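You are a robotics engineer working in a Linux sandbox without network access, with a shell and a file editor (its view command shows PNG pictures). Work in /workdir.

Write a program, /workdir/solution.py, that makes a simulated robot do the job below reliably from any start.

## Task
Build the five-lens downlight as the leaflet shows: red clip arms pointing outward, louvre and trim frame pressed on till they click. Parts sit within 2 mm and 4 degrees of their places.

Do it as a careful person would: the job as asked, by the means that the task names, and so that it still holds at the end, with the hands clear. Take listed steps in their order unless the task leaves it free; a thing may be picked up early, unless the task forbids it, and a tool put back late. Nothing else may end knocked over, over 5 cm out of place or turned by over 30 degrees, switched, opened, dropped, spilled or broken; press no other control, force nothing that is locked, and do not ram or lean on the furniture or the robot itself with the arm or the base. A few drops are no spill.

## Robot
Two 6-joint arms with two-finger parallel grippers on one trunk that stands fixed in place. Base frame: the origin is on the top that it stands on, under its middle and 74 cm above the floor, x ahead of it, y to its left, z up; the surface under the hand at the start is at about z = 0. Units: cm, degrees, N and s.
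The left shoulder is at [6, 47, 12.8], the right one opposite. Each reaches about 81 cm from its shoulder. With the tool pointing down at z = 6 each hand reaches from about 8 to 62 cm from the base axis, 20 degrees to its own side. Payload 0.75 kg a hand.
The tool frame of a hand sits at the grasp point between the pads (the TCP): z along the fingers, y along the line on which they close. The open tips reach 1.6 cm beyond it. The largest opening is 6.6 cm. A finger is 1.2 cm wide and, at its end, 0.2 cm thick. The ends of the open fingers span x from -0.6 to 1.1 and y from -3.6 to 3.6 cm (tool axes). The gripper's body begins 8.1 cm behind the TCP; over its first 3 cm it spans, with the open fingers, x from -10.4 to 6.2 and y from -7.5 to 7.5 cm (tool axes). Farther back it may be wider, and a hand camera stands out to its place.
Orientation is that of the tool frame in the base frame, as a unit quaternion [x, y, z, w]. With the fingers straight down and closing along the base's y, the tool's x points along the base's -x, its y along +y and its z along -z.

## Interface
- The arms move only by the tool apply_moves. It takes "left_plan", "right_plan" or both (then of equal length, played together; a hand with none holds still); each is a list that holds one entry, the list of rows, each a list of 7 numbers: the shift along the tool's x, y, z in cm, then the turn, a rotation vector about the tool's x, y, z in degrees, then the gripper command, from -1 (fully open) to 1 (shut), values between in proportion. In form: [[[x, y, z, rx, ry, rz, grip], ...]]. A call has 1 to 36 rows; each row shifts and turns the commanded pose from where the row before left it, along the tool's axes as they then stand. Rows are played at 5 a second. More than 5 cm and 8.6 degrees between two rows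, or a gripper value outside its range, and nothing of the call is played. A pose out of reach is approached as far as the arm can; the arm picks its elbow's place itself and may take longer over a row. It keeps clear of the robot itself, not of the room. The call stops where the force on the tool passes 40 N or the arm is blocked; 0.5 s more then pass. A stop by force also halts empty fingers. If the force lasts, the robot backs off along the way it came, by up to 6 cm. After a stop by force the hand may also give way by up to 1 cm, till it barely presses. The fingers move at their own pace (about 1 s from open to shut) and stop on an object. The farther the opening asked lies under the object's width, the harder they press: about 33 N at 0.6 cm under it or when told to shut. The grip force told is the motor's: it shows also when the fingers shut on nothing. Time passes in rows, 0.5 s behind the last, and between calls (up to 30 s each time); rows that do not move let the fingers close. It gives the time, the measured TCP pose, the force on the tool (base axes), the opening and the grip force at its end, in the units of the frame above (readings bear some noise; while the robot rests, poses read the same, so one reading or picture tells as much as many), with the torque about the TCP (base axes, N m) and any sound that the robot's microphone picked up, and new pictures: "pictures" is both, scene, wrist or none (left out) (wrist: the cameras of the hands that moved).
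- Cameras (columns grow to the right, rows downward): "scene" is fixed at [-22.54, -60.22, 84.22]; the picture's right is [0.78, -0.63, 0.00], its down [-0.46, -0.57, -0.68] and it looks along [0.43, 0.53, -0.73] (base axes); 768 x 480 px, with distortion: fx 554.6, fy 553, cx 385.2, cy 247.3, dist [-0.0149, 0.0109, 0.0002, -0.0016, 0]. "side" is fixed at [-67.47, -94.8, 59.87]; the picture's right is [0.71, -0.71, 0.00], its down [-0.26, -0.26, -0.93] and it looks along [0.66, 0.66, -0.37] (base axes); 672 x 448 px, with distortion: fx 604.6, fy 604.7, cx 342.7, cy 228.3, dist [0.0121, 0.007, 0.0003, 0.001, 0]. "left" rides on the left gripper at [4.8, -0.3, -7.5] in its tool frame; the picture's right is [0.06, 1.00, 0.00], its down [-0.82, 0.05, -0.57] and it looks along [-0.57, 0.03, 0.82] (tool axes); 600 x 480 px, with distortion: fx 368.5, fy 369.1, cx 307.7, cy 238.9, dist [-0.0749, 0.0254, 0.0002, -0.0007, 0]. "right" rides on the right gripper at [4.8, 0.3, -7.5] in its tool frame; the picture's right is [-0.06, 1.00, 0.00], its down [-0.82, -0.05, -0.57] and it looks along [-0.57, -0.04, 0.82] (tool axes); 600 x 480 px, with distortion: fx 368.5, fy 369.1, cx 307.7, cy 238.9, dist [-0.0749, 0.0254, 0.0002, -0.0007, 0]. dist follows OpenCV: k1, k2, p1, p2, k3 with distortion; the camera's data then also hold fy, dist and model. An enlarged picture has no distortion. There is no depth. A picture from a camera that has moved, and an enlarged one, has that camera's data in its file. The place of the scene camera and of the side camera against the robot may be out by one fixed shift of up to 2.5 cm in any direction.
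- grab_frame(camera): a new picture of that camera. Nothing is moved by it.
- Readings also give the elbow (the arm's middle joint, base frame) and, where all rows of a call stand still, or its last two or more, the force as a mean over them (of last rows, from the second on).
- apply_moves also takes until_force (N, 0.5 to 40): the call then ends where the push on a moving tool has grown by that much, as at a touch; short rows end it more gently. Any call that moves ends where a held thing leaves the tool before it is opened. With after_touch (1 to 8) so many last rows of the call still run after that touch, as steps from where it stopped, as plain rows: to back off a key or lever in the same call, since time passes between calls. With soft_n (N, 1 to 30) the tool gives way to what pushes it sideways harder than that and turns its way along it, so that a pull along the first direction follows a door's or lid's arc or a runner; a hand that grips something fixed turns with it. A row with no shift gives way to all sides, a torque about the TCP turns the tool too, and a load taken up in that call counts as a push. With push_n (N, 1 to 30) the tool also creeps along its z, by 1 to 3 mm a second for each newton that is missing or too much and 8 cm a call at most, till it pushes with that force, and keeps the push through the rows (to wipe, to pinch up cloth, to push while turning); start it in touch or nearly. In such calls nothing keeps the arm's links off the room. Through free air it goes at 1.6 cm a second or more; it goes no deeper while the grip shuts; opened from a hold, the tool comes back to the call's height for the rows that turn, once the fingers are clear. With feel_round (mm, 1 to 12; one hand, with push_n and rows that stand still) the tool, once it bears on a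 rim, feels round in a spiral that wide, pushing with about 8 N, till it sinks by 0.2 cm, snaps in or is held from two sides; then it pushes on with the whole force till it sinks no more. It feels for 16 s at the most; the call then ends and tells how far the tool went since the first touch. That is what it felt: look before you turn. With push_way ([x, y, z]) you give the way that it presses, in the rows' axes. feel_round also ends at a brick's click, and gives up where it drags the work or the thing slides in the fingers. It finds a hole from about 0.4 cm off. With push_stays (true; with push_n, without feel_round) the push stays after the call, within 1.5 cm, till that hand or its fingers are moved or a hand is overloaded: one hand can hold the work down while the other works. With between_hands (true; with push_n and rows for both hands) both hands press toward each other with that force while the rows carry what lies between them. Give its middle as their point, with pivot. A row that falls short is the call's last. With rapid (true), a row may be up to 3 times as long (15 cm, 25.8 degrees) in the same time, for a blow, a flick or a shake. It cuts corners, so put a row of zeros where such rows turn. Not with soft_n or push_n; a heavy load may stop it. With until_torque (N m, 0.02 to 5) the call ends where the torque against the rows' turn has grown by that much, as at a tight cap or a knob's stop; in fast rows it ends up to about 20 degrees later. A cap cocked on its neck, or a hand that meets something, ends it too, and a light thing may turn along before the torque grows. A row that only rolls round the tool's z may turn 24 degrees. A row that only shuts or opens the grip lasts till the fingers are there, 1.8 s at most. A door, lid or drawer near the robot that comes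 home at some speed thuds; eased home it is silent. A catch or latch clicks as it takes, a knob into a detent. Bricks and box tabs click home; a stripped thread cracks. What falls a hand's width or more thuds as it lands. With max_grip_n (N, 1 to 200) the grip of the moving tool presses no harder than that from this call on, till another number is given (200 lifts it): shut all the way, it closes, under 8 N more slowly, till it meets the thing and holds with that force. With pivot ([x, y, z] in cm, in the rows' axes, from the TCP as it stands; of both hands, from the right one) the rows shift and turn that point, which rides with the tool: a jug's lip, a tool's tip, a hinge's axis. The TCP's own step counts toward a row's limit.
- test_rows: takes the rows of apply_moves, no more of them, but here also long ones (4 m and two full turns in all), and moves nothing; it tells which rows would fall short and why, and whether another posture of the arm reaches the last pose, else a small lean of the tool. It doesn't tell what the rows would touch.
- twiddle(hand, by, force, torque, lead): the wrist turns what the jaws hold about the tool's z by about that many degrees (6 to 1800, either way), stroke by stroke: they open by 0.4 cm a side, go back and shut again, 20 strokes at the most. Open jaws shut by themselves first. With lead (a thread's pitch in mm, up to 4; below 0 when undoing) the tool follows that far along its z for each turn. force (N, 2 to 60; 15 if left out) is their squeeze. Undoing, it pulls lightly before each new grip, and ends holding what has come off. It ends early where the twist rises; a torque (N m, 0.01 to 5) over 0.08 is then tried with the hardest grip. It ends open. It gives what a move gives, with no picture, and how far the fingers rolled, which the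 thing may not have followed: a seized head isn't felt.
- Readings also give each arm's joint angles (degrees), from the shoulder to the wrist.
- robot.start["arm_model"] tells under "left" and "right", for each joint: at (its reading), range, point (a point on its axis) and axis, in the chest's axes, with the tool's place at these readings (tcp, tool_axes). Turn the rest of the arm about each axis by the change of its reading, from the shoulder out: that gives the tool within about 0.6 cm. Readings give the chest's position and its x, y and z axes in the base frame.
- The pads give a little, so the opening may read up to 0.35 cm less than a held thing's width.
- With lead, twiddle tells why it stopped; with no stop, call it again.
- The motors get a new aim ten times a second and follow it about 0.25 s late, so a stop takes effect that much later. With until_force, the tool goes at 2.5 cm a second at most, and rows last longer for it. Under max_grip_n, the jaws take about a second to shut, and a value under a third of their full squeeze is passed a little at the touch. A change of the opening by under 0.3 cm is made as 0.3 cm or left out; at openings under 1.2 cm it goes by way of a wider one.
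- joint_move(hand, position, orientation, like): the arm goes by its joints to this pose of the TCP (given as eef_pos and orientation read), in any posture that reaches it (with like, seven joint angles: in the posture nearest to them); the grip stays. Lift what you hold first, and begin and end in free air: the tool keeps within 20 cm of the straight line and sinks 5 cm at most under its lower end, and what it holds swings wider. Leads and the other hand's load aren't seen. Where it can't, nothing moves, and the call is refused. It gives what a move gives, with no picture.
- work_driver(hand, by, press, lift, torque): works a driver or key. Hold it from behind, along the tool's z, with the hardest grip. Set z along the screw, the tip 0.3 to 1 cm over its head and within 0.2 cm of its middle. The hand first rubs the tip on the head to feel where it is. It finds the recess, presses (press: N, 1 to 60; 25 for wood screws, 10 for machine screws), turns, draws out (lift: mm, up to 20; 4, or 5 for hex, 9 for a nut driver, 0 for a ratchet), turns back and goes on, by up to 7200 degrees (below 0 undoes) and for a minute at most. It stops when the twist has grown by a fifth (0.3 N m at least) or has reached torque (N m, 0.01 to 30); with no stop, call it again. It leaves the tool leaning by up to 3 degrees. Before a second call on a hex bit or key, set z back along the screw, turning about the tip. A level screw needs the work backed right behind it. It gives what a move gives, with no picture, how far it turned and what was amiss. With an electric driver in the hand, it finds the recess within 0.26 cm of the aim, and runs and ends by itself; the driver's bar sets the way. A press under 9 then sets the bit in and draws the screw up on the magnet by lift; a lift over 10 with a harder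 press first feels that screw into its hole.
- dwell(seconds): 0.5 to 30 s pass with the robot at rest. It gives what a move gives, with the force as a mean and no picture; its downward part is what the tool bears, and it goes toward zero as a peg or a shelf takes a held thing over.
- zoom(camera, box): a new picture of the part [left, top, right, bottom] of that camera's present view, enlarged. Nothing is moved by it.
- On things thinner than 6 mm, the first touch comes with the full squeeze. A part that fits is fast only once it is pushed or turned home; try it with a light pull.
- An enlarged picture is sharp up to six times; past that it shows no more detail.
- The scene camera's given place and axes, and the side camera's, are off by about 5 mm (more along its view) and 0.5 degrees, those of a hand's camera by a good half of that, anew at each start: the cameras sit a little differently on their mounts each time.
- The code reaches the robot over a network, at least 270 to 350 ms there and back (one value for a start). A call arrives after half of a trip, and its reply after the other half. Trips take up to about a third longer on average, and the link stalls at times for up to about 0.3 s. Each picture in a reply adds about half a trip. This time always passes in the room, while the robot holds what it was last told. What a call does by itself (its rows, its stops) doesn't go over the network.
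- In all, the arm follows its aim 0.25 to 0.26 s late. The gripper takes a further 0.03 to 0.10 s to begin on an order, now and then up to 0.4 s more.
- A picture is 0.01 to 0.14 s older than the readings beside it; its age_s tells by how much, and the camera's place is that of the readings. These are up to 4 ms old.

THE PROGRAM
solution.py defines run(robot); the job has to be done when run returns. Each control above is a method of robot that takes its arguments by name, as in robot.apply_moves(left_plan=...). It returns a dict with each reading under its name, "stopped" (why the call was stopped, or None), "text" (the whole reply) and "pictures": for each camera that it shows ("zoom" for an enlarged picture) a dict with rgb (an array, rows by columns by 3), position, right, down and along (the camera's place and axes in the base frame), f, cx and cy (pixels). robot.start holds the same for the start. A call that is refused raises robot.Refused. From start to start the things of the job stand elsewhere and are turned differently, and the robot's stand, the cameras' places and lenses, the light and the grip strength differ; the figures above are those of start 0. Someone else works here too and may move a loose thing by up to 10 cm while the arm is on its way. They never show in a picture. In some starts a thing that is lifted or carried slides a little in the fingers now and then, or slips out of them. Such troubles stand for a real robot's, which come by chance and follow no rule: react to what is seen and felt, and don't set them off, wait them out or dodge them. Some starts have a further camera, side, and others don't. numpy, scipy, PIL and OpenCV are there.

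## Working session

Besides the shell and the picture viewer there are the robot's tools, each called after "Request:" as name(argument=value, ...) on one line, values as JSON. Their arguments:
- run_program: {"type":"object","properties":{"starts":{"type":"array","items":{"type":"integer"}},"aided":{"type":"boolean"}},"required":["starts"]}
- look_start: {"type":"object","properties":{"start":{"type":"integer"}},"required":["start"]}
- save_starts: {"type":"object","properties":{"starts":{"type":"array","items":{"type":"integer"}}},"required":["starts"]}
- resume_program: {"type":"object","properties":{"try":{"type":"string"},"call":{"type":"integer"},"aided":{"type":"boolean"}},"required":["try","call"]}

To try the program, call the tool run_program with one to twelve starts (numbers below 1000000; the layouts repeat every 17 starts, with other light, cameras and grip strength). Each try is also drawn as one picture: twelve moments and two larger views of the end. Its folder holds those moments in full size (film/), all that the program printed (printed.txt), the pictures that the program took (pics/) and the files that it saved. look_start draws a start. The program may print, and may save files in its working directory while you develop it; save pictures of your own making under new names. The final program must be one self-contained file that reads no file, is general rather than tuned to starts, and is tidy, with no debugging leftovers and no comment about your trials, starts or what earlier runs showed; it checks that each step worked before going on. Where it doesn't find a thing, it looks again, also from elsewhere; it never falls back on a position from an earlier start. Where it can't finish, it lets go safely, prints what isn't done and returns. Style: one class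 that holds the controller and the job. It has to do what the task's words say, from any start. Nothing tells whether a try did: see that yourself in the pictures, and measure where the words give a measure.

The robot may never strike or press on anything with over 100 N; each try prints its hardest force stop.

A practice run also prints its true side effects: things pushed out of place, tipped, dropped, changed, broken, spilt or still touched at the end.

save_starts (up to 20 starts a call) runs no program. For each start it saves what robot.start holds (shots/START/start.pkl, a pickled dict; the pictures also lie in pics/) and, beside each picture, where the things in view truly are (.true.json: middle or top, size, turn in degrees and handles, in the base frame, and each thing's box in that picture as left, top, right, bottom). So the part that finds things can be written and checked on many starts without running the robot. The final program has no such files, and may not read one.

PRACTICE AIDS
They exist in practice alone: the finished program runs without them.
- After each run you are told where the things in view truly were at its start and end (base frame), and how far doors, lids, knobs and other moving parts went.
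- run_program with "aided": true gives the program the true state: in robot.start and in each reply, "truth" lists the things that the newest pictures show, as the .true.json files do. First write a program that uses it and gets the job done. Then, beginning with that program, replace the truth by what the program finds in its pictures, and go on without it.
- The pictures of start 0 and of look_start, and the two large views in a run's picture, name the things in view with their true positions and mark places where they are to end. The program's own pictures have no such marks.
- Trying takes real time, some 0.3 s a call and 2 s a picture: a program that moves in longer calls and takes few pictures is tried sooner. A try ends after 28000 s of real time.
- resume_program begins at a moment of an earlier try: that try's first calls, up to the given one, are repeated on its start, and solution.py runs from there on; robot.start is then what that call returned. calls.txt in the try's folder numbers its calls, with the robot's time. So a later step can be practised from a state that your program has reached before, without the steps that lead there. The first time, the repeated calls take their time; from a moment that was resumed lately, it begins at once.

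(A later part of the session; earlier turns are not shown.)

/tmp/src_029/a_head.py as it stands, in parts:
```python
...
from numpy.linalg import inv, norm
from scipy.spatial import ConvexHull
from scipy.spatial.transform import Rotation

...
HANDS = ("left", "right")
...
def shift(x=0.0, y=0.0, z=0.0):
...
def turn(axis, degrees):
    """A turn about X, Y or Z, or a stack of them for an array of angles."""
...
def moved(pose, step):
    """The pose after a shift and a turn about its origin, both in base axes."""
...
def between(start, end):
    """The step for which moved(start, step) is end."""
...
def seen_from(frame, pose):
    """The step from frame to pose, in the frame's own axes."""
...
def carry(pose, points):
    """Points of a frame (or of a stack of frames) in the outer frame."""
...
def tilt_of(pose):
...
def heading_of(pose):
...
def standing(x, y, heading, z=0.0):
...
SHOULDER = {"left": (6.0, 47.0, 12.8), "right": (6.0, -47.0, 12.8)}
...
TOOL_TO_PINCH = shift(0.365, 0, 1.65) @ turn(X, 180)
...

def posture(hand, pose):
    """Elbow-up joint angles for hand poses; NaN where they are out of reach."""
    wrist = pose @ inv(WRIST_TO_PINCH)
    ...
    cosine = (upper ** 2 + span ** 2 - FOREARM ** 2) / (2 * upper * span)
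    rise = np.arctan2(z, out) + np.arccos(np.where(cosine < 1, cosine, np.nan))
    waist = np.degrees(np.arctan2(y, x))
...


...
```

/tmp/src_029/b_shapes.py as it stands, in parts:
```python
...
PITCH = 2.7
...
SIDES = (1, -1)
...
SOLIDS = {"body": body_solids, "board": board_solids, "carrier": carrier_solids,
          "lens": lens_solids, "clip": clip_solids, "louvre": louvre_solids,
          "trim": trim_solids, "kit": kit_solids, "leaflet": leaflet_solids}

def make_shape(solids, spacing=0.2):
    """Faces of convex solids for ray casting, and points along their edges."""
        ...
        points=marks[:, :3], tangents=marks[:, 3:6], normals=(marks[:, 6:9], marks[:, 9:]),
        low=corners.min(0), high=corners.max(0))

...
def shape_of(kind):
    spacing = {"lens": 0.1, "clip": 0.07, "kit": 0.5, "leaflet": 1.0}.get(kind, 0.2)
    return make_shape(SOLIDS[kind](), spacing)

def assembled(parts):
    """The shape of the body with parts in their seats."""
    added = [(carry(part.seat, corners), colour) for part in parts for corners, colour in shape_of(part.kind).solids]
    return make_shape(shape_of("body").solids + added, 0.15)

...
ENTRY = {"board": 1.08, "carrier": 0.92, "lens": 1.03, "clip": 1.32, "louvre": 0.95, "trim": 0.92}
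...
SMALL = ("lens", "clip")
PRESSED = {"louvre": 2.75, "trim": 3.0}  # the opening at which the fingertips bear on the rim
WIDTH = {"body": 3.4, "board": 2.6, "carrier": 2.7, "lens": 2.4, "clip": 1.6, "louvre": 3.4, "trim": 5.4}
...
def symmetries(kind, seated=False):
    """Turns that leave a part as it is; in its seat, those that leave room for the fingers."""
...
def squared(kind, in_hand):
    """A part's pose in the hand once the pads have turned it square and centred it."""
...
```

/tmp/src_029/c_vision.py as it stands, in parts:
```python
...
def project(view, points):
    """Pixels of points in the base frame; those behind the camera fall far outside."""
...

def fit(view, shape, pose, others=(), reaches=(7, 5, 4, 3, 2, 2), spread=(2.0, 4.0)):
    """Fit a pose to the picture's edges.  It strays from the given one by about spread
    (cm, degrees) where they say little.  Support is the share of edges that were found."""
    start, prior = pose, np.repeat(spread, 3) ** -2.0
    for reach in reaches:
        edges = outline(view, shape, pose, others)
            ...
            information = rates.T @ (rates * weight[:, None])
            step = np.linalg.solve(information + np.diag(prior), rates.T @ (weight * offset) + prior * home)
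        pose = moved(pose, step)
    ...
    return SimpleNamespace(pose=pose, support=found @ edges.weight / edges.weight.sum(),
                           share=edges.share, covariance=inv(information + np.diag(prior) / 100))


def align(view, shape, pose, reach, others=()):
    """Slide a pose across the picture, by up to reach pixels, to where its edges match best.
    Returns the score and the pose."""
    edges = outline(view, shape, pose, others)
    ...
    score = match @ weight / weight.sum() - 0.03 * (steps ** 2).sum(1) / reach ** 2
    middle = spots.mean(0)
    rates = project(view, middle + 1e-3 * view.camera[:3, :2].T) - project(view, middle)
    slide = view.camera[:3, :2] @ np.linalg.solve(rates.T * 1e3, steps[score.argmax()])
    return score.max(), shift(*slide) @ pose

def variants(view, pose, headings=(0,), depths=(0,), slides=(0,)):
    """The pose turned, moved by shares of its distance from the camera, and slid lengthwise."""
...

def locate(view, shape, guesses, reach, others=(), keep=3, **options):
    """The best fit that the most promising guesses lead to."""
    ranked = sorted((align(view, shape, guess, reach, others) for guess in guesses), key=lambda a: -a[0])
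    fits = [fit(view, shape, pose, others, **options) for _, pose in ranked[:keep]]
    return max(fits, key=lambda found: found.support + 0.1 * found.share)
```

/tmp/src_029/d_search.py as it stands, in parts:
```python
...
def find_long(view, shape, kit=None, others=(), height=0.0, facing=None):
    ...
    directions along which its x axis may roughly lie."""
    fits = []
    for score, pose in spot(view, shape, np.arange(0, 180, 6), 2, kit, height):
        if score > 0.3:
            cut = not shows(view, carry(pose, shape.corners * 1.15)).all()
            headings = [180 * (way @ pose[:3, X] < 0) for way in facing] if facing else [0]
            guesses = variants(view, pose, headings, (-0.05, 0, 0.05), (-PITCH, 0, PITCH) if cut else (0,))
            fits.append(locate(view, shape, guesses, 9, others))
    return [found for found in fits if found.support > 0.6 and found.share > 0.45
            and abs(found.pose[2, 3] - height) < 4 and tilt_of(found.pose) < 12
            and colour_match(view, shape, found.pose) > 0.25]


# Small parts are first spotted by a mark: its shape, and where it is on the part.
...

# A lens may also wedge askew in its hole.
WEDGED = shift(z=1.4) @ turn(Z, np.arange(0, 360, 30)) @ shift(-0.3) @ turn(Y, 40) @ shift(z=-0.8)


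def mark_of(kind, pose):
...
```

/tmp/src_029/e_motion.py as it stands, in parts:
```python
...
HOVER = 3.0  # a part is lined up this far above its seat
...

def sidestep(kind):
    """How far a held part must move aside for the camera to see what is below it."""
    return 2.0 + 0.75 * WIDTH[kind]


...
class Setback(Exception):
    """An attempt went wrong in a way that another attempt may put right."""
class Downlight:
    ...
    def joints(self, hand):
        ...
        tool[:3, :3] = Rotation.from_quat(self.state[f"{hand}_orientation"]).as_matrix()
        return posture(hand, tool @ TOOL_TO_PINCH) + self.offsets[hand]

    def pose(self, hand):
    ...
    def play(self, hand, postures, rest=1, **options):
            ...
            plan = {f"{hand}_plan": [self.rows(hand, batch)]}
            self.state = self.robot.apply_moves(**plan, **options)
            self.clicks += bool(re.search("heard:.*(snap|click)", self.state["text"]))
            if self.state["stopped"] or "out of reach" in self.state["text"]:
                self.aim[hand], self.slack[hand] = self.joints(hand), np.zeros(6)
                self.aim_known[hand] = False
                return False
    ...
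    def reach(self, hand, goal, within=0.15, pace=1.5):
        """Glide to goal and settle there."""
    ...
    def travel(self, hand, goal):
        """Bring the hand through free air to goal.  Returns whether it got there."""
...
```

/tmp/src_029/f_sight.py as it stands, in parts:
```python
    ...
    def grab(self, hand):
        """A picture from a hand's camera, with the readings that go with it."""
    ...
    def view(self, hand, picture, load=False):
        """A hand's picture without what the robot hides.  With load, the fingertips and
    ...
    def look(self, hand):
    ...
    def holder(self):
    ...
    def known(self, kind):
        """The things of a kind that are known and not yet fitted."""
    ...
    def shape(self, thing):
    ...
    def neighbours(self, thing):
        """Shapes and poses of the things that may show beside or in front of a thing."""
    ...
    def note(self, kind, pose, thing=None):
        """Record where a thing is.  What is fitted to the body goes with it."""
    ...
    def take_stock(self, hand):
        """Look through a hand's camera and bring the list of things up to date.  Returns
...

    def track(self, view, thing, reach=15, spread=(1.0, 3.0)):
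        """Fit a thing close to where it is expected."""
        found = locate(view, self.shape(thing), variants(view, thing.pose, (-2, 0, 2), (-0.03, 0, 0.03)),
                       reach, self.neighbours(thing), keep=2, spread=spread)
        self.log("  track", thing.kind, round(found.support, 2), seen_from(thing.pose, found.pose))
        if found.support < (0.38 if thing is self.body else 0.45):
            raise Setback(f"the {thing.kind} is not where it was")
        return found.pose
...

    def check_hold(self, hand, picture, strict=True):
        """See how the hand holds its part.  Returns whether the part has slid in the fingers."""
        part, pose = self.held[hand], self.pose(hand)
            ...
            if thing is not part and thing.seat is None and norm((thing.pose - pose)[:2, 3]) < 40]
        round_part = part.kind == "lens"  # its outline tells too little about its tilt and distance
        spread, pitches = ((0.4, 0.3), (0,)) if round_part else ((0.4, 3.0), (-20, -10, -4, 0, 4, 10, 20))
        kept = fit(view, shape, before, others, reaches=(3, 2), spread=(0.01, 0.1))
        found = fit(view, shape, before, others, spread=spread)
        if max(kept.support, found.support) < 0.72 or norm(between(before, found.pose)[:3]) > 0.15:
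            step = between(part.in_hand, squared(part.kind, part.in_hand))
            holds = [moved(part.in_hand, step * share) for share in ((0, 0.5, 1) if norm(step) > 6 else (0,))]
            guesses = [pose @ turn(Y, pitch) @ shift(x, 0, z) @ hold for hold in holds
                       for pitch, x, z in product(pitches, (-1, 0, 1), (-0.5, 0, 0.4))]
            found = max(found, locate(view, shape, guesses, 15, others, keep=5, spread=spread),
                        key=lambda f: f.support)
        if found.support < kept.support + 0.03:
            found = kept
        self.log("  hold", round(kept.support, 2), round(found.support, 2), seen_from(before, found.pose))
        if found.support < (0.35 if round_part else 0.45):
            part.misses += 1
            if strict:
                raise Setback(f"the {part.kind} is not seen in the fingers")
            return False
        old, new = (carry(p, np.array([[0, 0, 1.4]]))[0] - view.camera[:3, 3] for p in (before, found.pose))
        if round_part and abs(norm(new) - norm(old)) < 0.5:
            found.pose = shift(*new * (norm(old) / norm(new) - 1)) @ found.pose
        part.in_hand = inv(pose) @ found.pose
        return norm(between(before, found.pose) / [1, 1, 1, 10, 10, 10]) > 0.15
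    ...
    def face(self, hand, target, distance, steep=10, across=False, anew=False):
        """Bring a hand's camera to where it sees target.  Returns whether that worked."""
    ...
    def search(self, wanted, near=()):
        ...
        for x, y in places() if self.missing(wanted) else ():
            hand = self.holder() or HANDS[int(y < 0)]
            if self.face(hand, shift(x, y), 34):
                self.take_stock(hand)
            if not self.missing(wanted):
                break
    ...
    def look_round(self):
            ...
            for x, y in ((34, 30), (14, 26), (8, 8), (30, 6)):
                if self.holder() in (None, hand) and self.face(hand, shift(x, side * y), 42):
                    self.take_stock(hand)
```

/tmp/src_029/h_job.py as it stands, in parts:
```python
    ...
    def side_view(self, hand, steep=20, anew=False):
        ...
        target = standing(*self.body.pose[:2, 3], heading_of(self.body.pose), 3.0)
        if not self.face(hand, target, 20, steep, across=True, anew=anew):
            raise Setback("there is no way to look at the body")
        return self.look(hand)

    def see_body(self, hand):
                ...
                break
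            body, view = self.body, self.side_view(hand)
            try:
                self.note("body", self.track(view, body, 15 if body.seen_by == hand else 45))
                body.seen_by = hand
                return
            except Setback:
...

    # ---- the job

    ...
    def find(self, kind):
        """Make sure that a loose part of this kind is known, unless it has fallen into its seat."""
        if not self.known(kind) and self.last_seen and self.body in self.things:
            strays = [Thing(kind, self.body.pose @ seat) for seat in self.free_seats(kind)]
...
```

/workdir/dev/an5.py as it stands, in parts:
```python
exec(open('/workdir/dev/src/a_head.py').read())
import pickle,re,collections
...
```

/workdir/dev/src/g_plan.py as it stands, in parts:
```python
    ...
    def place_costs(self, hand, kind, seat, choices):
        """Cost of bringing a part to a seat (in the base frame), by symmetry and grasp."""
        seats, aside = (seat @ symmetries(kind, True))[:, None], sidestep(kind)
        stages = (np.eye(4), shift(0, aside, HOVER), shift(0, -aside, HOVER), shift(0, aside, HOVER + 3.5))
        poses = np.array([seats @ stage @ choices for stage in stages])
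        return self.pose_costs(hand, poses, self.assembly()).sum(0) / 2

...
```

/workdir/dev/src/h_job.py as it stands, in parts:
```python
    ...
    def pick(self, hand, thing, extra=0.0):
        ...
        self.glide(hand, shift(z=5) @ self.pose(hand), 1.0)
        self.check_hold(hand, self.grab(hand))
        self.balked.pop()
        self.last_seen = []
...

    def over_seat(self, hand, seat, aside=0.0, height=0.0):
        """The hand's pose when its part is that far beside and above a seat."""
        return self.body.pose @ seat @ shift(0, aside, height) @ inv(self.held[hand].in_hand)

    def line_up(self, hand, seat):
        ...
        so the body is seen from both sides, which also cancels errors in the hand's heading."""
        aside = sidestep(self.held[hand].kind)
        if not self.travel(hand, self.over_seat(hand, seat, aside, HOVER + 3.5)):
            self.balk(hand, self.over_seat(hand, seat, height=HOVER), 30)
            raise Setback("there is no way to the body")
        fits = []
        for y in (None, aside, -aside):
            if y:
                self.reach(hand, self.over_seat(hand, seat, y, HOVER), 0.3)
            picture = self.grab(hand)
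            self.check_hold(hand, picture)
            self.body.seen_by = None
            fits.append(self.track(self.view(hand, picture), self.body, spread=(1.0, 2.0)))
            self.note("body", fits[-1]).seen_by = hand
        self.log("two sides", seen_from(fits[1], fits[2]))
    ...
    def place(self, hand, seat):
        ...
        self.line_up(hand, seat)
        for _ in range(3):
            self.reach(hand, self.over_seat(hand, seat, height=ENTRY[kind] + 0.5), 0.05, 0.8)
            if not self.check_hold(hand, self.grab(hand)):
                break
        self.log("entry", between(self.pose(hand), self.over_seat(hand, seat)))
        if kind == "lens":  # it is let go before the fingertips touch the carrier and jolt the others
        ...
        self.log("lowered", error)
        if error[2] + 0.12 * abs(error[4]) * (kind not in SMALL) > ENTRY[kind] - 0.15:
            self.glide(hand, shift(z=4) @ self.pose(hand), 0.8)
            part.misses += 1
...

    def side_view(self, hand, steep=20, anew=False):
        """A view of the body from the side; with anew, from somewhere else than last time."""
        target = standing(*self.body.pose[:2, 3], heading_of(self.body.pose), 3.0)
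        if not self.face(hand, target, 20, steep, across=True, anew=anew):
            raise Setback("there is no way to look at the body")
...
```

```bash
cd /workdir && python3 - <<'E'
exec(open('dev/sub.py').read())
sub('a_head.py','''def posture(hand, pose):
    """Elbow-up joint angles for hand poses; NaN where they are out of reach."""''','''def posture(hand, pose, reached=False):
    """Elbow-up joint angles for hand poses; NaN where they are out of reach, unless
    the arm is known to have reached them."""''',
'np.where(cosine < 1, cosine, np.nan)','np.where(cosine < 1, cosine, 1 if reached else np.nan)')
sub('e_motion.py','return posture(hand, tool @ TOOL_TO_PINCH) + self.offsets[hand]','return posture(hand, tool @ TOOL_TO_PINCH, reached=True) + self.offsets[hand]',
'''            self.state = self.robot.apply_moves(**plan, **options)
''','''            try:
                self.state = self.robot.apply_moves(**plan, **options)
            except self.robot.Refused as refusal:
                raise Setback("a move was refused") from refusal
''',
'''def sidestep(kind):
    """How far a held part must move aside for the camera to see what is below it."""
    return 2.0 + 0.75 * WIDTH[kind]
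''','''def pauses(kind):
    """Where a held part pauses on its way into a seat, far enough aside for the camera to see
    the body below it."""
    aside = 2.0 + 0.75 * WIDTH[kind]
    first = shift(-5, 1.5 * aside) if kind == "clip" else shift(0, aside)
    return first @ shift(z=HOVER + 3.5), shift(0, aside, HOVER), shift(0, -aside, HOVER)
''')
sub('g_plan.py','''        seats, aside = (seat @ symmetries(kind, True))[:, None], sidestep(kind)
        stages = (np.eye(4), shift(0, aside, HOVER), shift(0, -aside, HOVER), shift(0, aside, HOVER + 3.5))
        poses = np.array([seats @ stage @ choices for stage in stages])
''','''        seats = (seat @ symmetries(kind, True))[:, None]
        poses = np.array([seats @ stage @ choices for stage in (np.eye(4), *pauses(kind))])
''')
sub('c_vision.py','''def fit(view, shape, pose, others=(), reaches=(7, 5, 4, 3, 2, 2), spread=(2.0, 4.0)):
    """Fit a pose to the picture's edges.  It strays from the given one by about spread
    (cm, degrees) where they say little.  Support is the share of edges that were found."""
    start, prior = pose, np.repeat(spread, 3) ** -2.0
''','''def fit(view, shape, pose, others=(), reaches=(7, 5, 4, 3, 2, 2), spread=(2.0, 4.0), firm=None):
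    """Fit a pose to the picture's edges.  It strays from the given one by about spread
    (cm, degrees) where they say little, and along the vector firm by about that vector's
    length.  Support is the share of edges that were found."""
    start, prior = pose, np.diag(np.repeat(spread, 3) ** -2.0)
    if firm is not None:
        prior[:3, :3] += np.outer(firm, firm) / norm(firm) ** 4
''',
'np.linalg.solve(information + np.diag(prior), rates.T @ (weight * offset) + prior * home)','np.linalg.solve(information + prior, rates.T @ (weight * offset) + prior @ home)',
'inv(information + np.diag(prior) / 100)','inv(information + prior / 100)',
'''def align(view, shape, pose, reach, others=()):
    """Slide a pose across the picture, by up to reach pixels, to where its edges match best.
    Returns the score and the pose."""''','''def align(view, shape, pose, reach, others=(), firm=None):
    """Slide a pose across the picture, or square to the vector firm, by up to reach pixels, to
    where its edges match best.  Returns the score and the pose."""''',
'''    middle = spots.mean(0)
    rates = project(view, middle + 1e-3 * view.camera[:3, :2].T) - project(view, middle)
    slide = view.camera[:3, :2] @ np.linalg.solve(rates.T * 1e3, steps[score.argmax()])
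''','''    middle, ways = spots.mean(0), null_space([view.camera[:3, Z] if firm is None else firm])
    rates = project(view, middle + 1e-3 * ways.T) - project(view, middle)
    slide = ways @ np.linalg.lstsq(rates.T * 1e3, steps[score.argmax()])[0]
''',
'''def locate(view, shape, guesses, reach, others=(), keep=3, **options):
    """The best fit that the most promising guesses lead to."""
    ranked = sorted((align(view, shape, guess, reach, others) for guess in guesses), key=lambda a: -a[0])
    fits = [fit(view, shape, pose, others, **options) for _, pose in ranked[:keep]]
    return max(fits, key=lambda found: found.support + 0.1 * found.share)
''','''def locate(view, shape, guesses, reach, others=(), keep=3, **options):
    """The best fit that the most promising guesses lead to."""
    def merit(found):
        return found.support + 0.1 * found.share

    aligned = [align(view, shape, guess, reach, others, options.get("firm")) for guess in guesses]
    aligned.sort(key=lambda candidate: -candidate[0])
    best = max((fit(view, shape, pose, others, **options) for _, pose in aligned[:keep]), key=merit)
    if shape.stations and 0.3 < best.support < 0.75:  # the fit may be out by one of five like stations
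        rivals = [fit(view, shape, best.pose @ shift(side * PITCH), others, **options) for side in SIDES]
        best = max([best] + [found for found in rivals if found.support > best.support + 0.08], key=merit)
    return best
''')
sub('a_head.py','from scipy.spatial import ConvexHull\n','from scipy.linalg import null_space\nfrom scipy.spatial import ConvexHull\n')
sub('b_shapes.py','def make_shape(solids, spacing=0.2):','def make_shape(solids, spacing=0.2, stations=False):',
'low=corners.min(0), high=corners.max(0))','low=corners.min(0), high=corners.max(0), stations=stations)',
'return make_shape(SOLIDS[kind](), spacing)','return make_shape(SOLIDS[kind](), spacing, kind in ("board", "carrier", "louvre"))',
'return make_shape(shape_of("body").solids + added, 0.15)','return make_shape(shape_of("body").solids + added, 0.15, bool(parts))')

sub('f_sight.py','''    def track(self, view, thing, reach=15, spread=(1.0, 3.0)):
        """Fit a thing close to where it is expected."""
        found = locate(view, self.shape(thing), variants(view, thing.pose, (-2, 0, 2), (-0.03, 0, 0.03)),
                       reach, self.neighbours(thing), keep=2, spread=spread)
        self.log("  track", thing.kind, round(found.support, 2), seen_from(thing.pose, found.pose))
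        if found.support < (0.38 if thing is self.body else 0.45):
''','''    def track(self, view, thing, reach=15, steady=False):
        """Fit a thing close to where it is expected.  With steady, its height is well known."""
        guesses = variants(view, thing.pose, (-2, 0, 2), (0,) if steady else (-0.03, 0, 0.03))
        swing = 0.7 if thing.kind == "lens" else 2.0 if steady else 3.0  # a lens's outline hides its tilt
        found = locate(view, self.shape(thing), guesses, reach, self.neighbours(thing), keep=2,
                       spread=(1.0, swing), firm=np.array([0, 0, 0.2]) if steady else None)
        self.log("  track", thing.kind, round(found.support, 2), seen_from(thing.pose, found.pose))
        if (found.support < (0.38 if thing is self.body else 0.45)
                or steady and abs((found.pose - thing.pose)[2, 3]) > 0.9):
''',
'''    def check_hold(self, hand, picture, strict=True):
        """See how the hand holds its part.  Returns whether the part has slid in the fingers."""''',
'''    def check_hold(self, hand, picture, strict=True, margin=0.18):
        """See how the hand holds its part.  Returns whether the part has slid in the fingers, which
        is believed if it makes the picture match better by margin."""''',
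'''        round_part = part.kind == "lens"  # its outline tells too little about its tilt and distance
        spread, pitches = ((0.4, 0.3), (0,)) if round_part else ((0.4, 3.0), (-20, -10, -4, 0, 4, 10, 20))
        kept = fit(view, shape, before, others, reaches=(3, 2), spread=(0.01, 0.1))
        found = fit(view, shape, before, others, spread=spread)
        if max(kept.support, found.support) < 0.72 or norm(between(before, found.pose)[:3]) > 0.15:
            step = between(part.in_hand, squared(part.kind, part.in_hand))
            holds = [moved(part.in_hand, step * share) for share in ((0, 0.5, 1) if norm(step) > 6 else (0,))]
            guesses = [pose @ turn(Y, pitch) @ shift(x, 0, z) @ hold for hold in holds
                       for pitch, x, z in product(pitches, (-1, 0, 1), (-0.5, 0, 0.4))]
            found = max(found, locate(view, shape, guesses, 15, others, keep=5, spread=spread),
                        key=lambda f: f.support)
        if found.support < kept.support + 0.03:
            found = kept
        self.log("  hold", round(kept.support, 2), round(found.support, 2), seen_from(before, found.pose))
        if found.support < (0.35 if round_part else 0.45):
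            part.misses += 1
            if strict:
                raise Setback(f"the {part.kind} is not seen in the fingers")
            return False
        old, new = (carry(p, np.array([[0, 0, 1.4]]))[0] - view.camera[:3, 3] for p in (before, found.pose))
        if round_part and abs(norm(new) - norm(old)) < 0.5:
            found.pose = shift(*new * (norm(old) / norm(new) - 1)) @ found.pose
        part.in_hand''','''        found = kept = fit(view, shape, before, others, reaches=(3, 2), spread=(0.01, 0.1))
        if kept.support < 0.88 - margin:
            found = find_held(view, part, shape, pose, others)
            self.log("    refit", round(found.support, 2), seen_from(before, found.pose))
            if found.support < kept.support + min(margin, 0.5 * kept.support):
                found = kept
        self.log("  hold", round(kept.support, 2), round(found.support, 2), seen_from(before, found.pose))
        if found.support < (0.3 if part.kind == "lens" else 0.45):
            part.misses += 1
            if strict:
                raise Setback(f"the {part.kind} is not seen in the fingers")
            return False
        part.in_hand''',
'''            hand = self.holder() or HANDS[int(y < 0)]
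            if self.face(hand, shift(x, y), 34):
                self.take_stock(hand)
''','''            hand = min(HANDS, key=lambda hand: abs(SHOULDER[hand][Y] - y) + 30 * bool(self.held[hand]))
            if self.face(hand, shift(x, y), 34):
                self.take_stock(hand)
''',
'if self.holder() in (None, hand) and self.face(hand, shift(x, side * y), 42):','if self.face(hand, shift(x, side * y), 42):')
open('dev/src/d_search.py','a').write('''

def find_held(view, part, shape, hand, others):
    """The best fit of a part that may have slid or swung in the fingers of a hand at that pose."""
    before, step = hand @ part.in_hand, between(part.in_hand, squared(part.kind, part.in_hand))
    holds = [moved(part.in_hand, step * share) for share in ((0, 0.5, 1) if norm(step) > 6 else (0,))]
    if part.kind == "lens":  # its outline tells too little about its tilt and distance
        sight = (before @ shift(z=1.4) - view.camera)[:3, 3]
        options = dict(spread=(0.4, 0.3), firm=0.01 * sight / norm(sight))
        across = np.cross(sight, hand[:3, Y]) / norm(sight)
        guesses = [shift(*across * x) @ hand @ hold for hold in holds for x in (-0.6, 0, 0.6)]
    else:
        options = dict(spread=(0.4, 3.0))
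        guesses = [hand @ turn(Y, pitch) @ shift(x, 0, z) @ hold for hold in holds
                   for pitch, x, z in product((-20, -10, -4, 0, 4, 10, 20), (-1, 0, 1), (-0.5, 0, 0.4))]
    found = fit(view, shape, before, others, **options)
    if found.support > 0.72 and norm(between(before, found.pose)[:3]) < 0.15:
        return found
    return max(found, locate(view, shape, guesses, 15, others, keep=5, **options), key=lambda f: f.support)
''')
sub('h_job.py','''        self.check_hold(hand, self.grab(hand))
        self.balked.pop()''','''        self.check_hold(hand, self.grab(hand), margin=0.03)
        self.balked.pop()''',
'''    def over_seat(self, hand, seat, aside=0.0, height=0.0):
        """The hand's pose when its part is that far beside and above a seat."""
        return self.body.pose @ seat @ shift(0, aside, height) @ inv(self.held[hand].in_hand)
''','''    def over_seat(self, hand, seat, height=0.0):
        """The hand's pose when its part is that far above a seat."""
        return self.body.pose @ seat @ shift(z=height) @ inv(self.held[hand].in_hand)
''',
'''        aside = sidestep(self.held[hand].kind)
        if not self.travel(hand, self.over_seat(hand, seat, aside, HOVER + 3.5)):
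            self.balk(hand, self.over_seat(hand, seat, height=HOVER), 30)
            raise Setback("there is no way to the body")
        fits = []
        for y in (None, aside, -aside):
            if y:
                self.reach(hand, self.over_seat(hand, seat, y, HOVER), 0.3)
            picture = self.grab(hand)
            self.check_hold(hand, picture)
            self.body.seen_by = None
            fits.append(self.track(self.view(hand, picture), self.body, spread=(1.0, 2.0)))
''','''        fits = []
        for pause in pauses(self.held[hand].kind):
            if fits:
                self.reach(hand, self.over_seat(hand, seat @ pause), 0.3)
            elif not self.travel(hand, self.over_seat(hand, seat @ pause)):
                self.balk(hand, self.over_seat(hand, seat, HOVER), 30)
                raise Setback("there is no way to the body")
            picture = self.grab(hand)
            self.check_hold(hand, picture)
            self.body.seen_by = None
            fits.append(self.track(self.view(hand, picture), self.body, steady=True))
''',
'''        for _ in range(3):
            self.reach(hand, self.over_seat(hand, seat, height=ENTRY[kind] + 0.5), 0.05, 0.8)
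            if not self.check_hold(hand, self.grab(hand)):
                break
''','''        for _ in range(4):
            self.reach(hand, self.over_seat(hand, seat, height=ENTRY[kind] + 0.5), 0.05, 0.8)
            if not self.check_hold(hand, self.grab(hand)):
                break
        else:
            part.misses += 1
            raise Setback(f"the {kind} keeps sliding in the fingers")
''',
'''        self.check_hold(hand, self.grab(hand))
        error = seen_from''','''        self.check_hold(hand, self.grab(hand), margin=0.12)
        error = seen_from''',
'''        if error[2] + 0.12 * abs(error[4]) * (kind not in SMALL) > ENTRY[kind] - 0.15:
''','''        if (error[2] + 0.12 * abs(error[4]) * (kind not in SMALL) > ENTRY[kind] - 0.15
                or norm(error[:2]) > {"lens": 0.4, "clip": 0.28}.get(kind, 0.35)):
''',
'''    def side_view(self, hand, steep=20, anew=False):
        """A view of the body from the side; with anew, from somewhere else than last time."""
        target = standing(*self.body.pose[:2, 3], heading_of(self.body.pose), 3.0)
''','''    def side_view(self, hand, steep=20, anew=False, along=0.0):
        """A view of the body from the side, aimed that far along it; with anew, from somewhere
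        else than last time."""
        target = standing(*self.body.pose[:2, 3], heading_of(self.body.pose), 3.0) @ shift(along)
''')
E
grep -n "def judge" -B1 -A55 dev/src/h_job.py | head -5; python3 -c "import numpy,scipy;print(numpy.__version__,scipy.__version__)"
python3 -c "
exec(open('dev/lib.py').read())
show('029_start42',[497,516,522,525,600,603],cols=3,scale=1)
R,S,C=trace('029_start42')
for s in S:
    if s['n'] in (522,525,600): print([(t['centre'],t['tilt'],t['yaw']) for t in truths(s) if t['kind'] in('lens','body')])
"
```

```text
252-
253:    def judge(self, view, part):
254-        """How much a view speaks for a part being in its seat (above 0) or against it, and
255-        the pose that the part has otherwise, if it is seen at all."""
256-        shape = shape_of(part.kind)
2.3.5 1.16.1
[([30.2, -2.9, 1.4], 0, -44.0), ([26.3, 0.9, 3.1], 0, 11.0), ([31.8, -4.5, 3.8], 53, 179.0), ([33.2, -5.9, 4.1], 0, -65.0), ([30.2, -2.8, 3.1], 0, 124.0), ([28.2, -1.0, 3.1], 0, 144.0)]
[([30.2, -2.9, 1.4], 0, -44.0), ([26.3, 0.9, 3.1], 0, 11.0), ([31.8, -4.5, 3.8], 53, 179.0), ([33.2, -5.9, 4.1], 0, -65.0), ([30.2, -2.8, 3.1], 0, 124.0), ([28.2, -1.0, 3.1], 0, 144.0)]
[([30.2, -2.9, 1.4], 0, -44.0), ([26.3, 0.9, 3.1], 0, 11.0), ([31.8, -4.5, 3.8], 53, 179.0), ([33.2, -5.9, 4.1], 0, -65.0), ([30.2, -2.8, 3.1], 0, 124.0), ([28.2, -1.0, 3.1], 0, 144.0)]
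```

View /workdir/v/a.png

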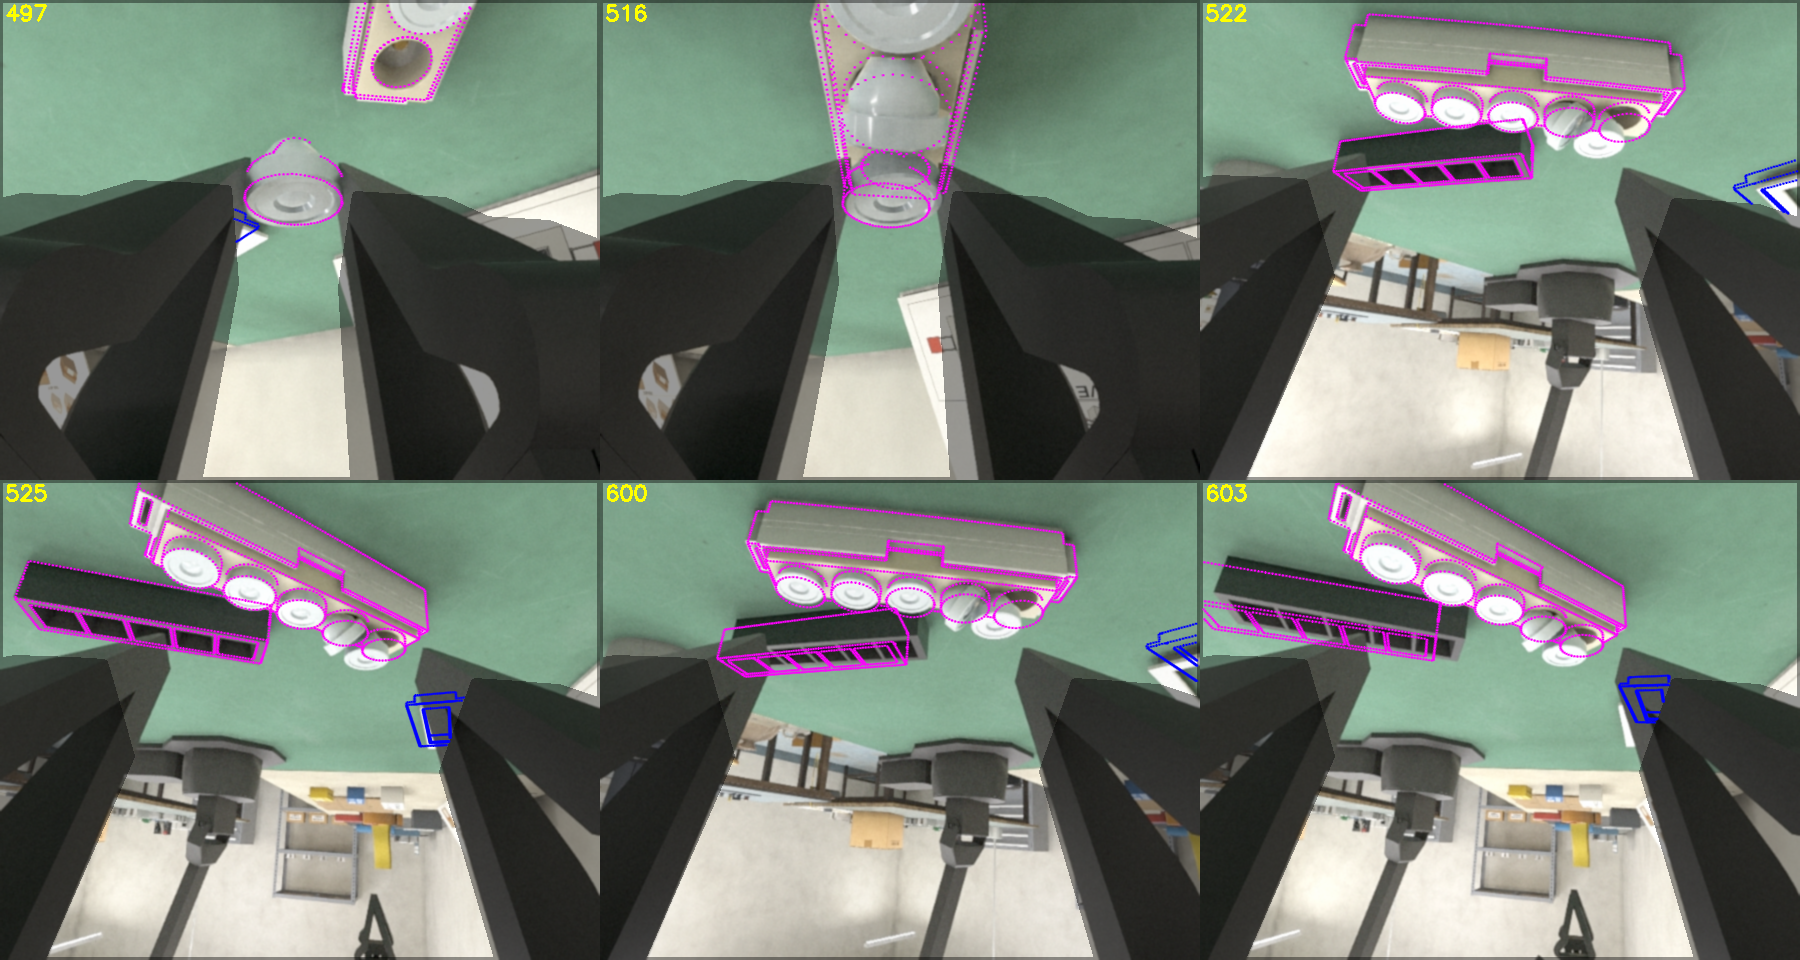

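```bash
cd /workdir && python3 - <<'E'
exec(open('dev/sub.py').read())
sub('d_search.py','''
# A lens may also wedge askew in its hole.
WEDGED = shift(z=1.4) @ turn(Z, np.arange(0, 360, 30)) @ shift(-0.3) @ turn(Y, 40) @ shift(z=-0.8)
''','''# A lens that misses its seat may wedge askew in the hole or stay on top of the carrier.
WEDGED = [turn(Z, np.arange(0, 360, 30)) @ shift(x, 0, z) @ turn(Y, tilt) @ shift(z=-0.8)
          for x, z, tilt in ((-0.3, 1.4, 40), (-0.44, 1.48, 53))]
ASTRAY = np.array([*WEDGED[0], *WEDGED[1]] + [shift(x, 0, 0.96) for x in (-1.2, 1.2)])
''')
s=open('dev/src/h_job.py').read()
a=s.index('    def judge(');b=s.index('    # ---- the job')
s=s[:a]+'''    def judge(self, view, part):
        """How much a view speaks for a part being in its seat (above 0) or against it, and the
        best fit of the part otherwise.  None if the view does not show the seat."""
        shape = shape_of(part.kind)
        rest = assembled([thing for thing in self.things if thing.seat is not None and thing is not part])
        others = [(rest, self.body.pose)]
        found = fit(view, shape, part.pose, others, spread=(0.1, 0.5) if part.kind == "lens" else (0.3, 3.0))
        if found.share < 0.4:
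            return None
        limits = np.array([0.25, 0.25, 0.45 if part.kind in PRESSED else 0.3, 5, 6, 5])
        error = np.abs(seen_from(part.pose, found.pose) / limits).max()
        score = min(found.support - 0.48, 0.3 * (1 - error))
        self.log("judge", part.kind, round(found.support, 2), round(found.share, 2), seen_from(part.pose, found.pose))
        if part.kind == "lens":
            wedged = locate(view, shape, part.pose @ WEDGED[0], 3, others, keep=4, reaches=(3, 2, 2), spread=(0.1, 4))
            self.log("   wedged", round(wedged.support, 2))
            score = min(score, found.support - wedged.support + 0.03)
            found = wedged if score > 0.08 else locate(
                view, shape, part.pose @ ASTRAY, 9, others, keep=8, reaches=(4, 3, 2, 2), spread=(0.2, 4),
                firm=np.array([0, 0, 0.1]))
        elif score < 0:
            guesses = [part.pose @ shift(x, 0, z) for x, z in product((-1, 0, 1), (0.4, 1.0))]
            found = max(found, locate(view, shape, guesses, 15, others), key=lambda f: f.support)
        if score < 0.08: self.log("   stray", round(found.support, 2), seen_from(part.pose, found.pose))
        return score, found

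    def inspect(self, hand, parts, doubt=0.0):
        """Check that parts sit in their seats, if need be from two sides, and unseat those that don't."""
        body, verdicts, pending = self.body, {part: [] for part in parts}, parts
        steep = 50 if any(part.kind == "lens" for part in parts) else 20

        def total(part):
            return sum(score + part.fast for score, _ in verdicts[part]) - doubt

        for eye, anew in product((hand, HANDS[hand == "left"]), (False, True)):
            along = 0.6 * np.mean([part.seat[X, 3] for part in pending]) * (anew or eye != hand)
            view = self.side_view(eye, steep, anew, along)
            if view is None:
                continue
            guesses = variants(view, body.pose, (-2, 0, 2), (-0.03, 0, 0.03))
            seen = locate(view, self.product, guesses, 15 if body.seen_by == eye else 45)
            if seen.support < 0.55:
                rest = assembled([thing for thing in self.things if thing.seat is not None and thing not in parts])
                seen = max(seen, locate(view, rest, guesses, 45), key=lambda found: found.support)
            self.log("inspect", round(seen.support, 2))
            if seen.support < 0.38:
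                self.see_body(eye)
                continue
            self.note("body", seen.pose).seen_by = eye
            for part in pending:
                verdict = self.judge(view, part)
                if verdict:
                    verdict[1].pose = inv(body.pose) @ verdict[1].pose
                    verdicts[part].append(verdict)
            pending = [part for part in pending if len(verdicts[part]) < 1 + (total(part) < 0.08)]
            if not pending:
                break
        wrong = [part for part in parts if total(part) < 0]
        for part in wrong:
            self.set_seat(part, None)
            best = max((found for _, found in verdicts[part]), key=lambda found: found.support, default=None)
            if best and best.support > 0.45:
                part.pose = body.pose @ best.pose
            else:
                self.lose(part)
        if wrong:
            raise Setback(f"the {wrong[0].kind} does not sit right")

'''+s[b:]
open('dev/src/h_job.py','w').write(s)
sub('h_job.py','''        else than last time."""
        target''','''        else than last time.  None if the hand cannot get there."""
        target''','''        if not self.face(hand, target, 20, steep, across=True, anew=anew):
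            raise Setback("there is no way to look at the body")
        return self.look(hand)
''','''        return self.look(hand) if self.face(hand, target, 20, steep, across=True, anew=anew) else None
''','''            body, view = self.body, self.side_view(hand)
            try:
''','''            body, view = self.body, self.side_view(hand)
            if view is None:
                break
            try:
''','if not self.known(kind) and self.last_seen and self.body in self.things:','''near = [place for place in self.last_seen if norm(place - self.body.pose[:2, 3]) < 25]
        if near and self.body in self.things and not any(self.on_body(thing.pose) for thing in self.known(kind)):''')
E
cat > /tmp/t2.py <<'E'
exec(open('dev/lib.py').read())
def run(r,ns,f):
    R,S,C=trace(r)
    for sh in S:
        if sh['n'] in ns:
            d,v,p=shot(R,sh);d.log=lambda *w:print('   ',*w);print(r,sh['n']);t0=time.process_time()
            try: f(d,v,p,sh)
            except Setback as e: print('   SETBACK',e)
            print('   %.1fs'%(time.process_time()-t0))
def j(d,v,p,sh):
    g=variants(v,d.body.pose,(-2,0,2),(-.03,0,.03));d.note('body',locate(v,d.product,g,15).pose)
    for t in d.things:
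        if t.kind=='lens' and t.seat is not None:
            o=d.judge(v,t)
            if o and o[0]<.08: print('      ->',carry(o[1].pose,np.array([[0,0,.8]])),tilt_of(o[1].pose))
run('029_start42',[522,525,600,603],j)
run('029_start42',[494,497,499,507],lambda d,v,p,sh:d.check_hold(sh['hand'],p))
run('029_start48',[131,134,137,150],lambda d,v,p,sh:d.track(v,d.known('carrier')[0],30))
run('029_start50',[564,735,810],lambda d,v,p,sh:d.track(v,d.body,steady=True))
run('029_start50',[824,834,838],lambda d,v,p,sh:d.check_hold(sh['hand'],p))
E
python3 /tmp/t2.py
```

```text
029_start42 522
    judge lens 0.71 1.0 [-0.01 -0.03 -0.04  0.14 -0.01  0.  ]
       wedged 0.39
    judge lens 0.8 1.0 [ 0.02  0.01 -0.07 -0.14  0.05  0.  ]
       wedged 0.27
    judge lens 0.65 1.0 [-0.01  0.01 -0.07  0.09 -0.01  0.  ]
       wedged 0.29
    judge lens 0.37 1.0 [-0.02 -0.06  0.08  0.07  0.    0.  ]
       wedged 0.42
       stray 0.8 [ 1.55 -0.01  0.97  0.35 -0.32  0.15]
      -> [[33.92 -5.94  4.21]] 1.1021553285295687
    judge lens 0.26 1.0 [ 0.06  0.1   0.09 -0.09  0.03  0.  ]
       wedged 0.3
       stray 0.87 [ 1.14  0.02  0.96 -0.32  0.27  0.08]
      -> [[33.92 -5.94  4.21]] 1.0787293647996303
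   2.2s
029_start42 525
    judge lens 0.78 1.0 [ 0.01 -0.04 -0.02  0.11  0.05  0.  ]
       wedged 0.31
    judge lens 0.77 1.0 [-0.02  0.02 -0.05 -0.09 -0.05  0.  ]
       wedged 0.31
    judge lens 0.78 1.0 [ 0.03  0.01 -0.06  0.12  0.07 -0.  ]
       wedged 0.3
    judge lens 0.42 1.0 [ 0.07 -0.02  0.08  0.02  0.06 -0.  ]
       wedged 0.44
       stray 0.76 [ 1.61 -0.08  0.93 -0.02 -0.58 -0.03]
      -> [[33.84 -6.11  4.15]] 1.5435849800491248
    judge lens 0.2 1.0 [-0.    0.07  0.08 -0.06 -0.01  0.  ]
       wedged 0.45
       stray 0.82 [ 1.14  0.03  0.97 -0.1   0.31 -0.09]
      -> [[33.84 -6.04  4.19]] 1.2619858505515795
   2.3s
029_start42 600
    judge lens 0.66 1.0 [-0.   -0.03 -0.04  0.13 -0.05 -0.  ]
       wedged 0.41
    judge lens 0.76 1.0 [ 0.03  0.01 -0.06 -0.16  0.04 -0.  ]
       wedged 0.27
    judge lens 0.69 1.0 [-0.03 -0.   -0.07  0.08 -0.02 -0.  ]
       wedged 0.28
    judge lens 0.47 1.0 [-0.05  0.04 -0.04 -0.04 -0.03  0.01]
       wedged 0.45
       stray 0.79 [ 1.55 -0.01  0.96  0.7  -0.27  0.08]
      -> [[33.94 -5.87  4.13]] 0.7724406518899014
    judge lens 0.24 1.0 [-0.06 -0.1   0.08  0.09 -0.03  0.  ]
       wedged 0.29
       stray 0.87 [-1.15 -0.02  0.95  0.64 -0.31 -0.09]
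      -> [[33.93 -5.87  4.12]] 0.831272973127559
   2.5s
029_start42 603
    judge lens 0.83 1.0 [ 0.01 -0.03 -0.02  0.12  0.03  0.  ]
       wedged 0.32
    judge lens 0.73 1.0 [-0.02  0.02 -0.05 -0.12 -0.04 -0.  ]
       wedged 0.33
    judge lens 0.76 1.0 [ 0.02  0.01 -0.05  0.09  0.05 -0.  ]
       wedged 0.27
    judge lens 0.49 1.0 [ 0.08 -0.02  0.08  0.04  0.07  0.  ]
       wedged 0.44
       stray 0.77 [ 1.6  -0.06  0.94  0.08 -0.4  -0.07]
      -> [[33.87 -6.06  4.1 ]] 1.2918890413732016
    judge lens 0.23 1.0 [-0.04 -0.11  0.08  0.08 -0.03  0.  ]
       wedged 0.43
       stray 0.84 [-1.15 -0.01  0.98  0.01 -0.11  0.05]
      -> [[33.87 -5.99  4.13]] 1.0142888322625636
   2.5s
029_start42 494
        refit 0.4 [ 0.   -0.01 -0.    0.02  0.   -0.  ]
      hold 0.38 0.38 [ 0.   -0.   -0.    0.01  0.   -0.  ]
   0.3s
029_start42 497
        refit 0.34 [ 0.01 -0.   -0.01  0.01 -0.    0.  ]
      hold 0.31 0.31 [ 0. -0. -0.  0.  0. -0.]
   0.3s
029_start42 499
        refit 0.43 [ 0.    0.01 -0.   -0.01  0.   -0.  ]
      hold 0.45 0.45 [ 0.  0. -0. -0.  0. -0.]
   0.2s
029_start42 507
        refit 0.45 [ 0.  0. -0.  0.  0. -0.]
      hold 0.45 0.45 [ 0.  0. -0. -0.  0. -0.]
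   0.2s
029_start48 131
      track carrier 0.97 [ 1.72 -0.52 -0.13  0.08  0.8  -2.28]
   0.3s
029_start48 134
      track carrier 0.96 [ 2.69 -0.    0.09 -0.12 -1.04 -0.16]
   0.4s
029_start48 137
      track carrier 0.95 [ 2.68  0.01  0.03  0.22 -0.45 -0.16]
   0.5s
029_start48 150
      track carrier 0.95 [-2.81 -0.12 -0.07  0.32 -0.52  0.44]
   0.5s
029_start50 564
      track body 0.72 [ 0.05 -0.7   0.05  0.04  1.37 -0.01]
   0.3s
029_start50 735
      track body 0.79 [-0.02 -0.05  0.02 -0.75 -0.65 -0.35]
   0.2s
029_start50 810
      track body 0.76 [-0.02 -0.02 -0.06  0.25  0.02 -0.14]
   0.3s
029_start50 824
        refit 0.67 [-0.02 -0.    0.21 -0.26  3.2   0.21]
      hold 0.59 0.59 [-0.    0.    0.   -0.   -0.    0.03]
   1.8s
029_start50 834
        refit 0.63 [-0.05  0.    0.15  0.02  4.66 -0.  ]
      hold 0.59 0.59 [-0.    0.   -0.   -0.    0.    0.02]
   1.8s
029_start50 838
        refit 0.68 [  0.15   0.    -0.4    0.45 -10.62   0.29]
      hold 0.52 0.52 [ 0.    0.01 -0.   -0.01  0.    0.02]
   1.7s
```

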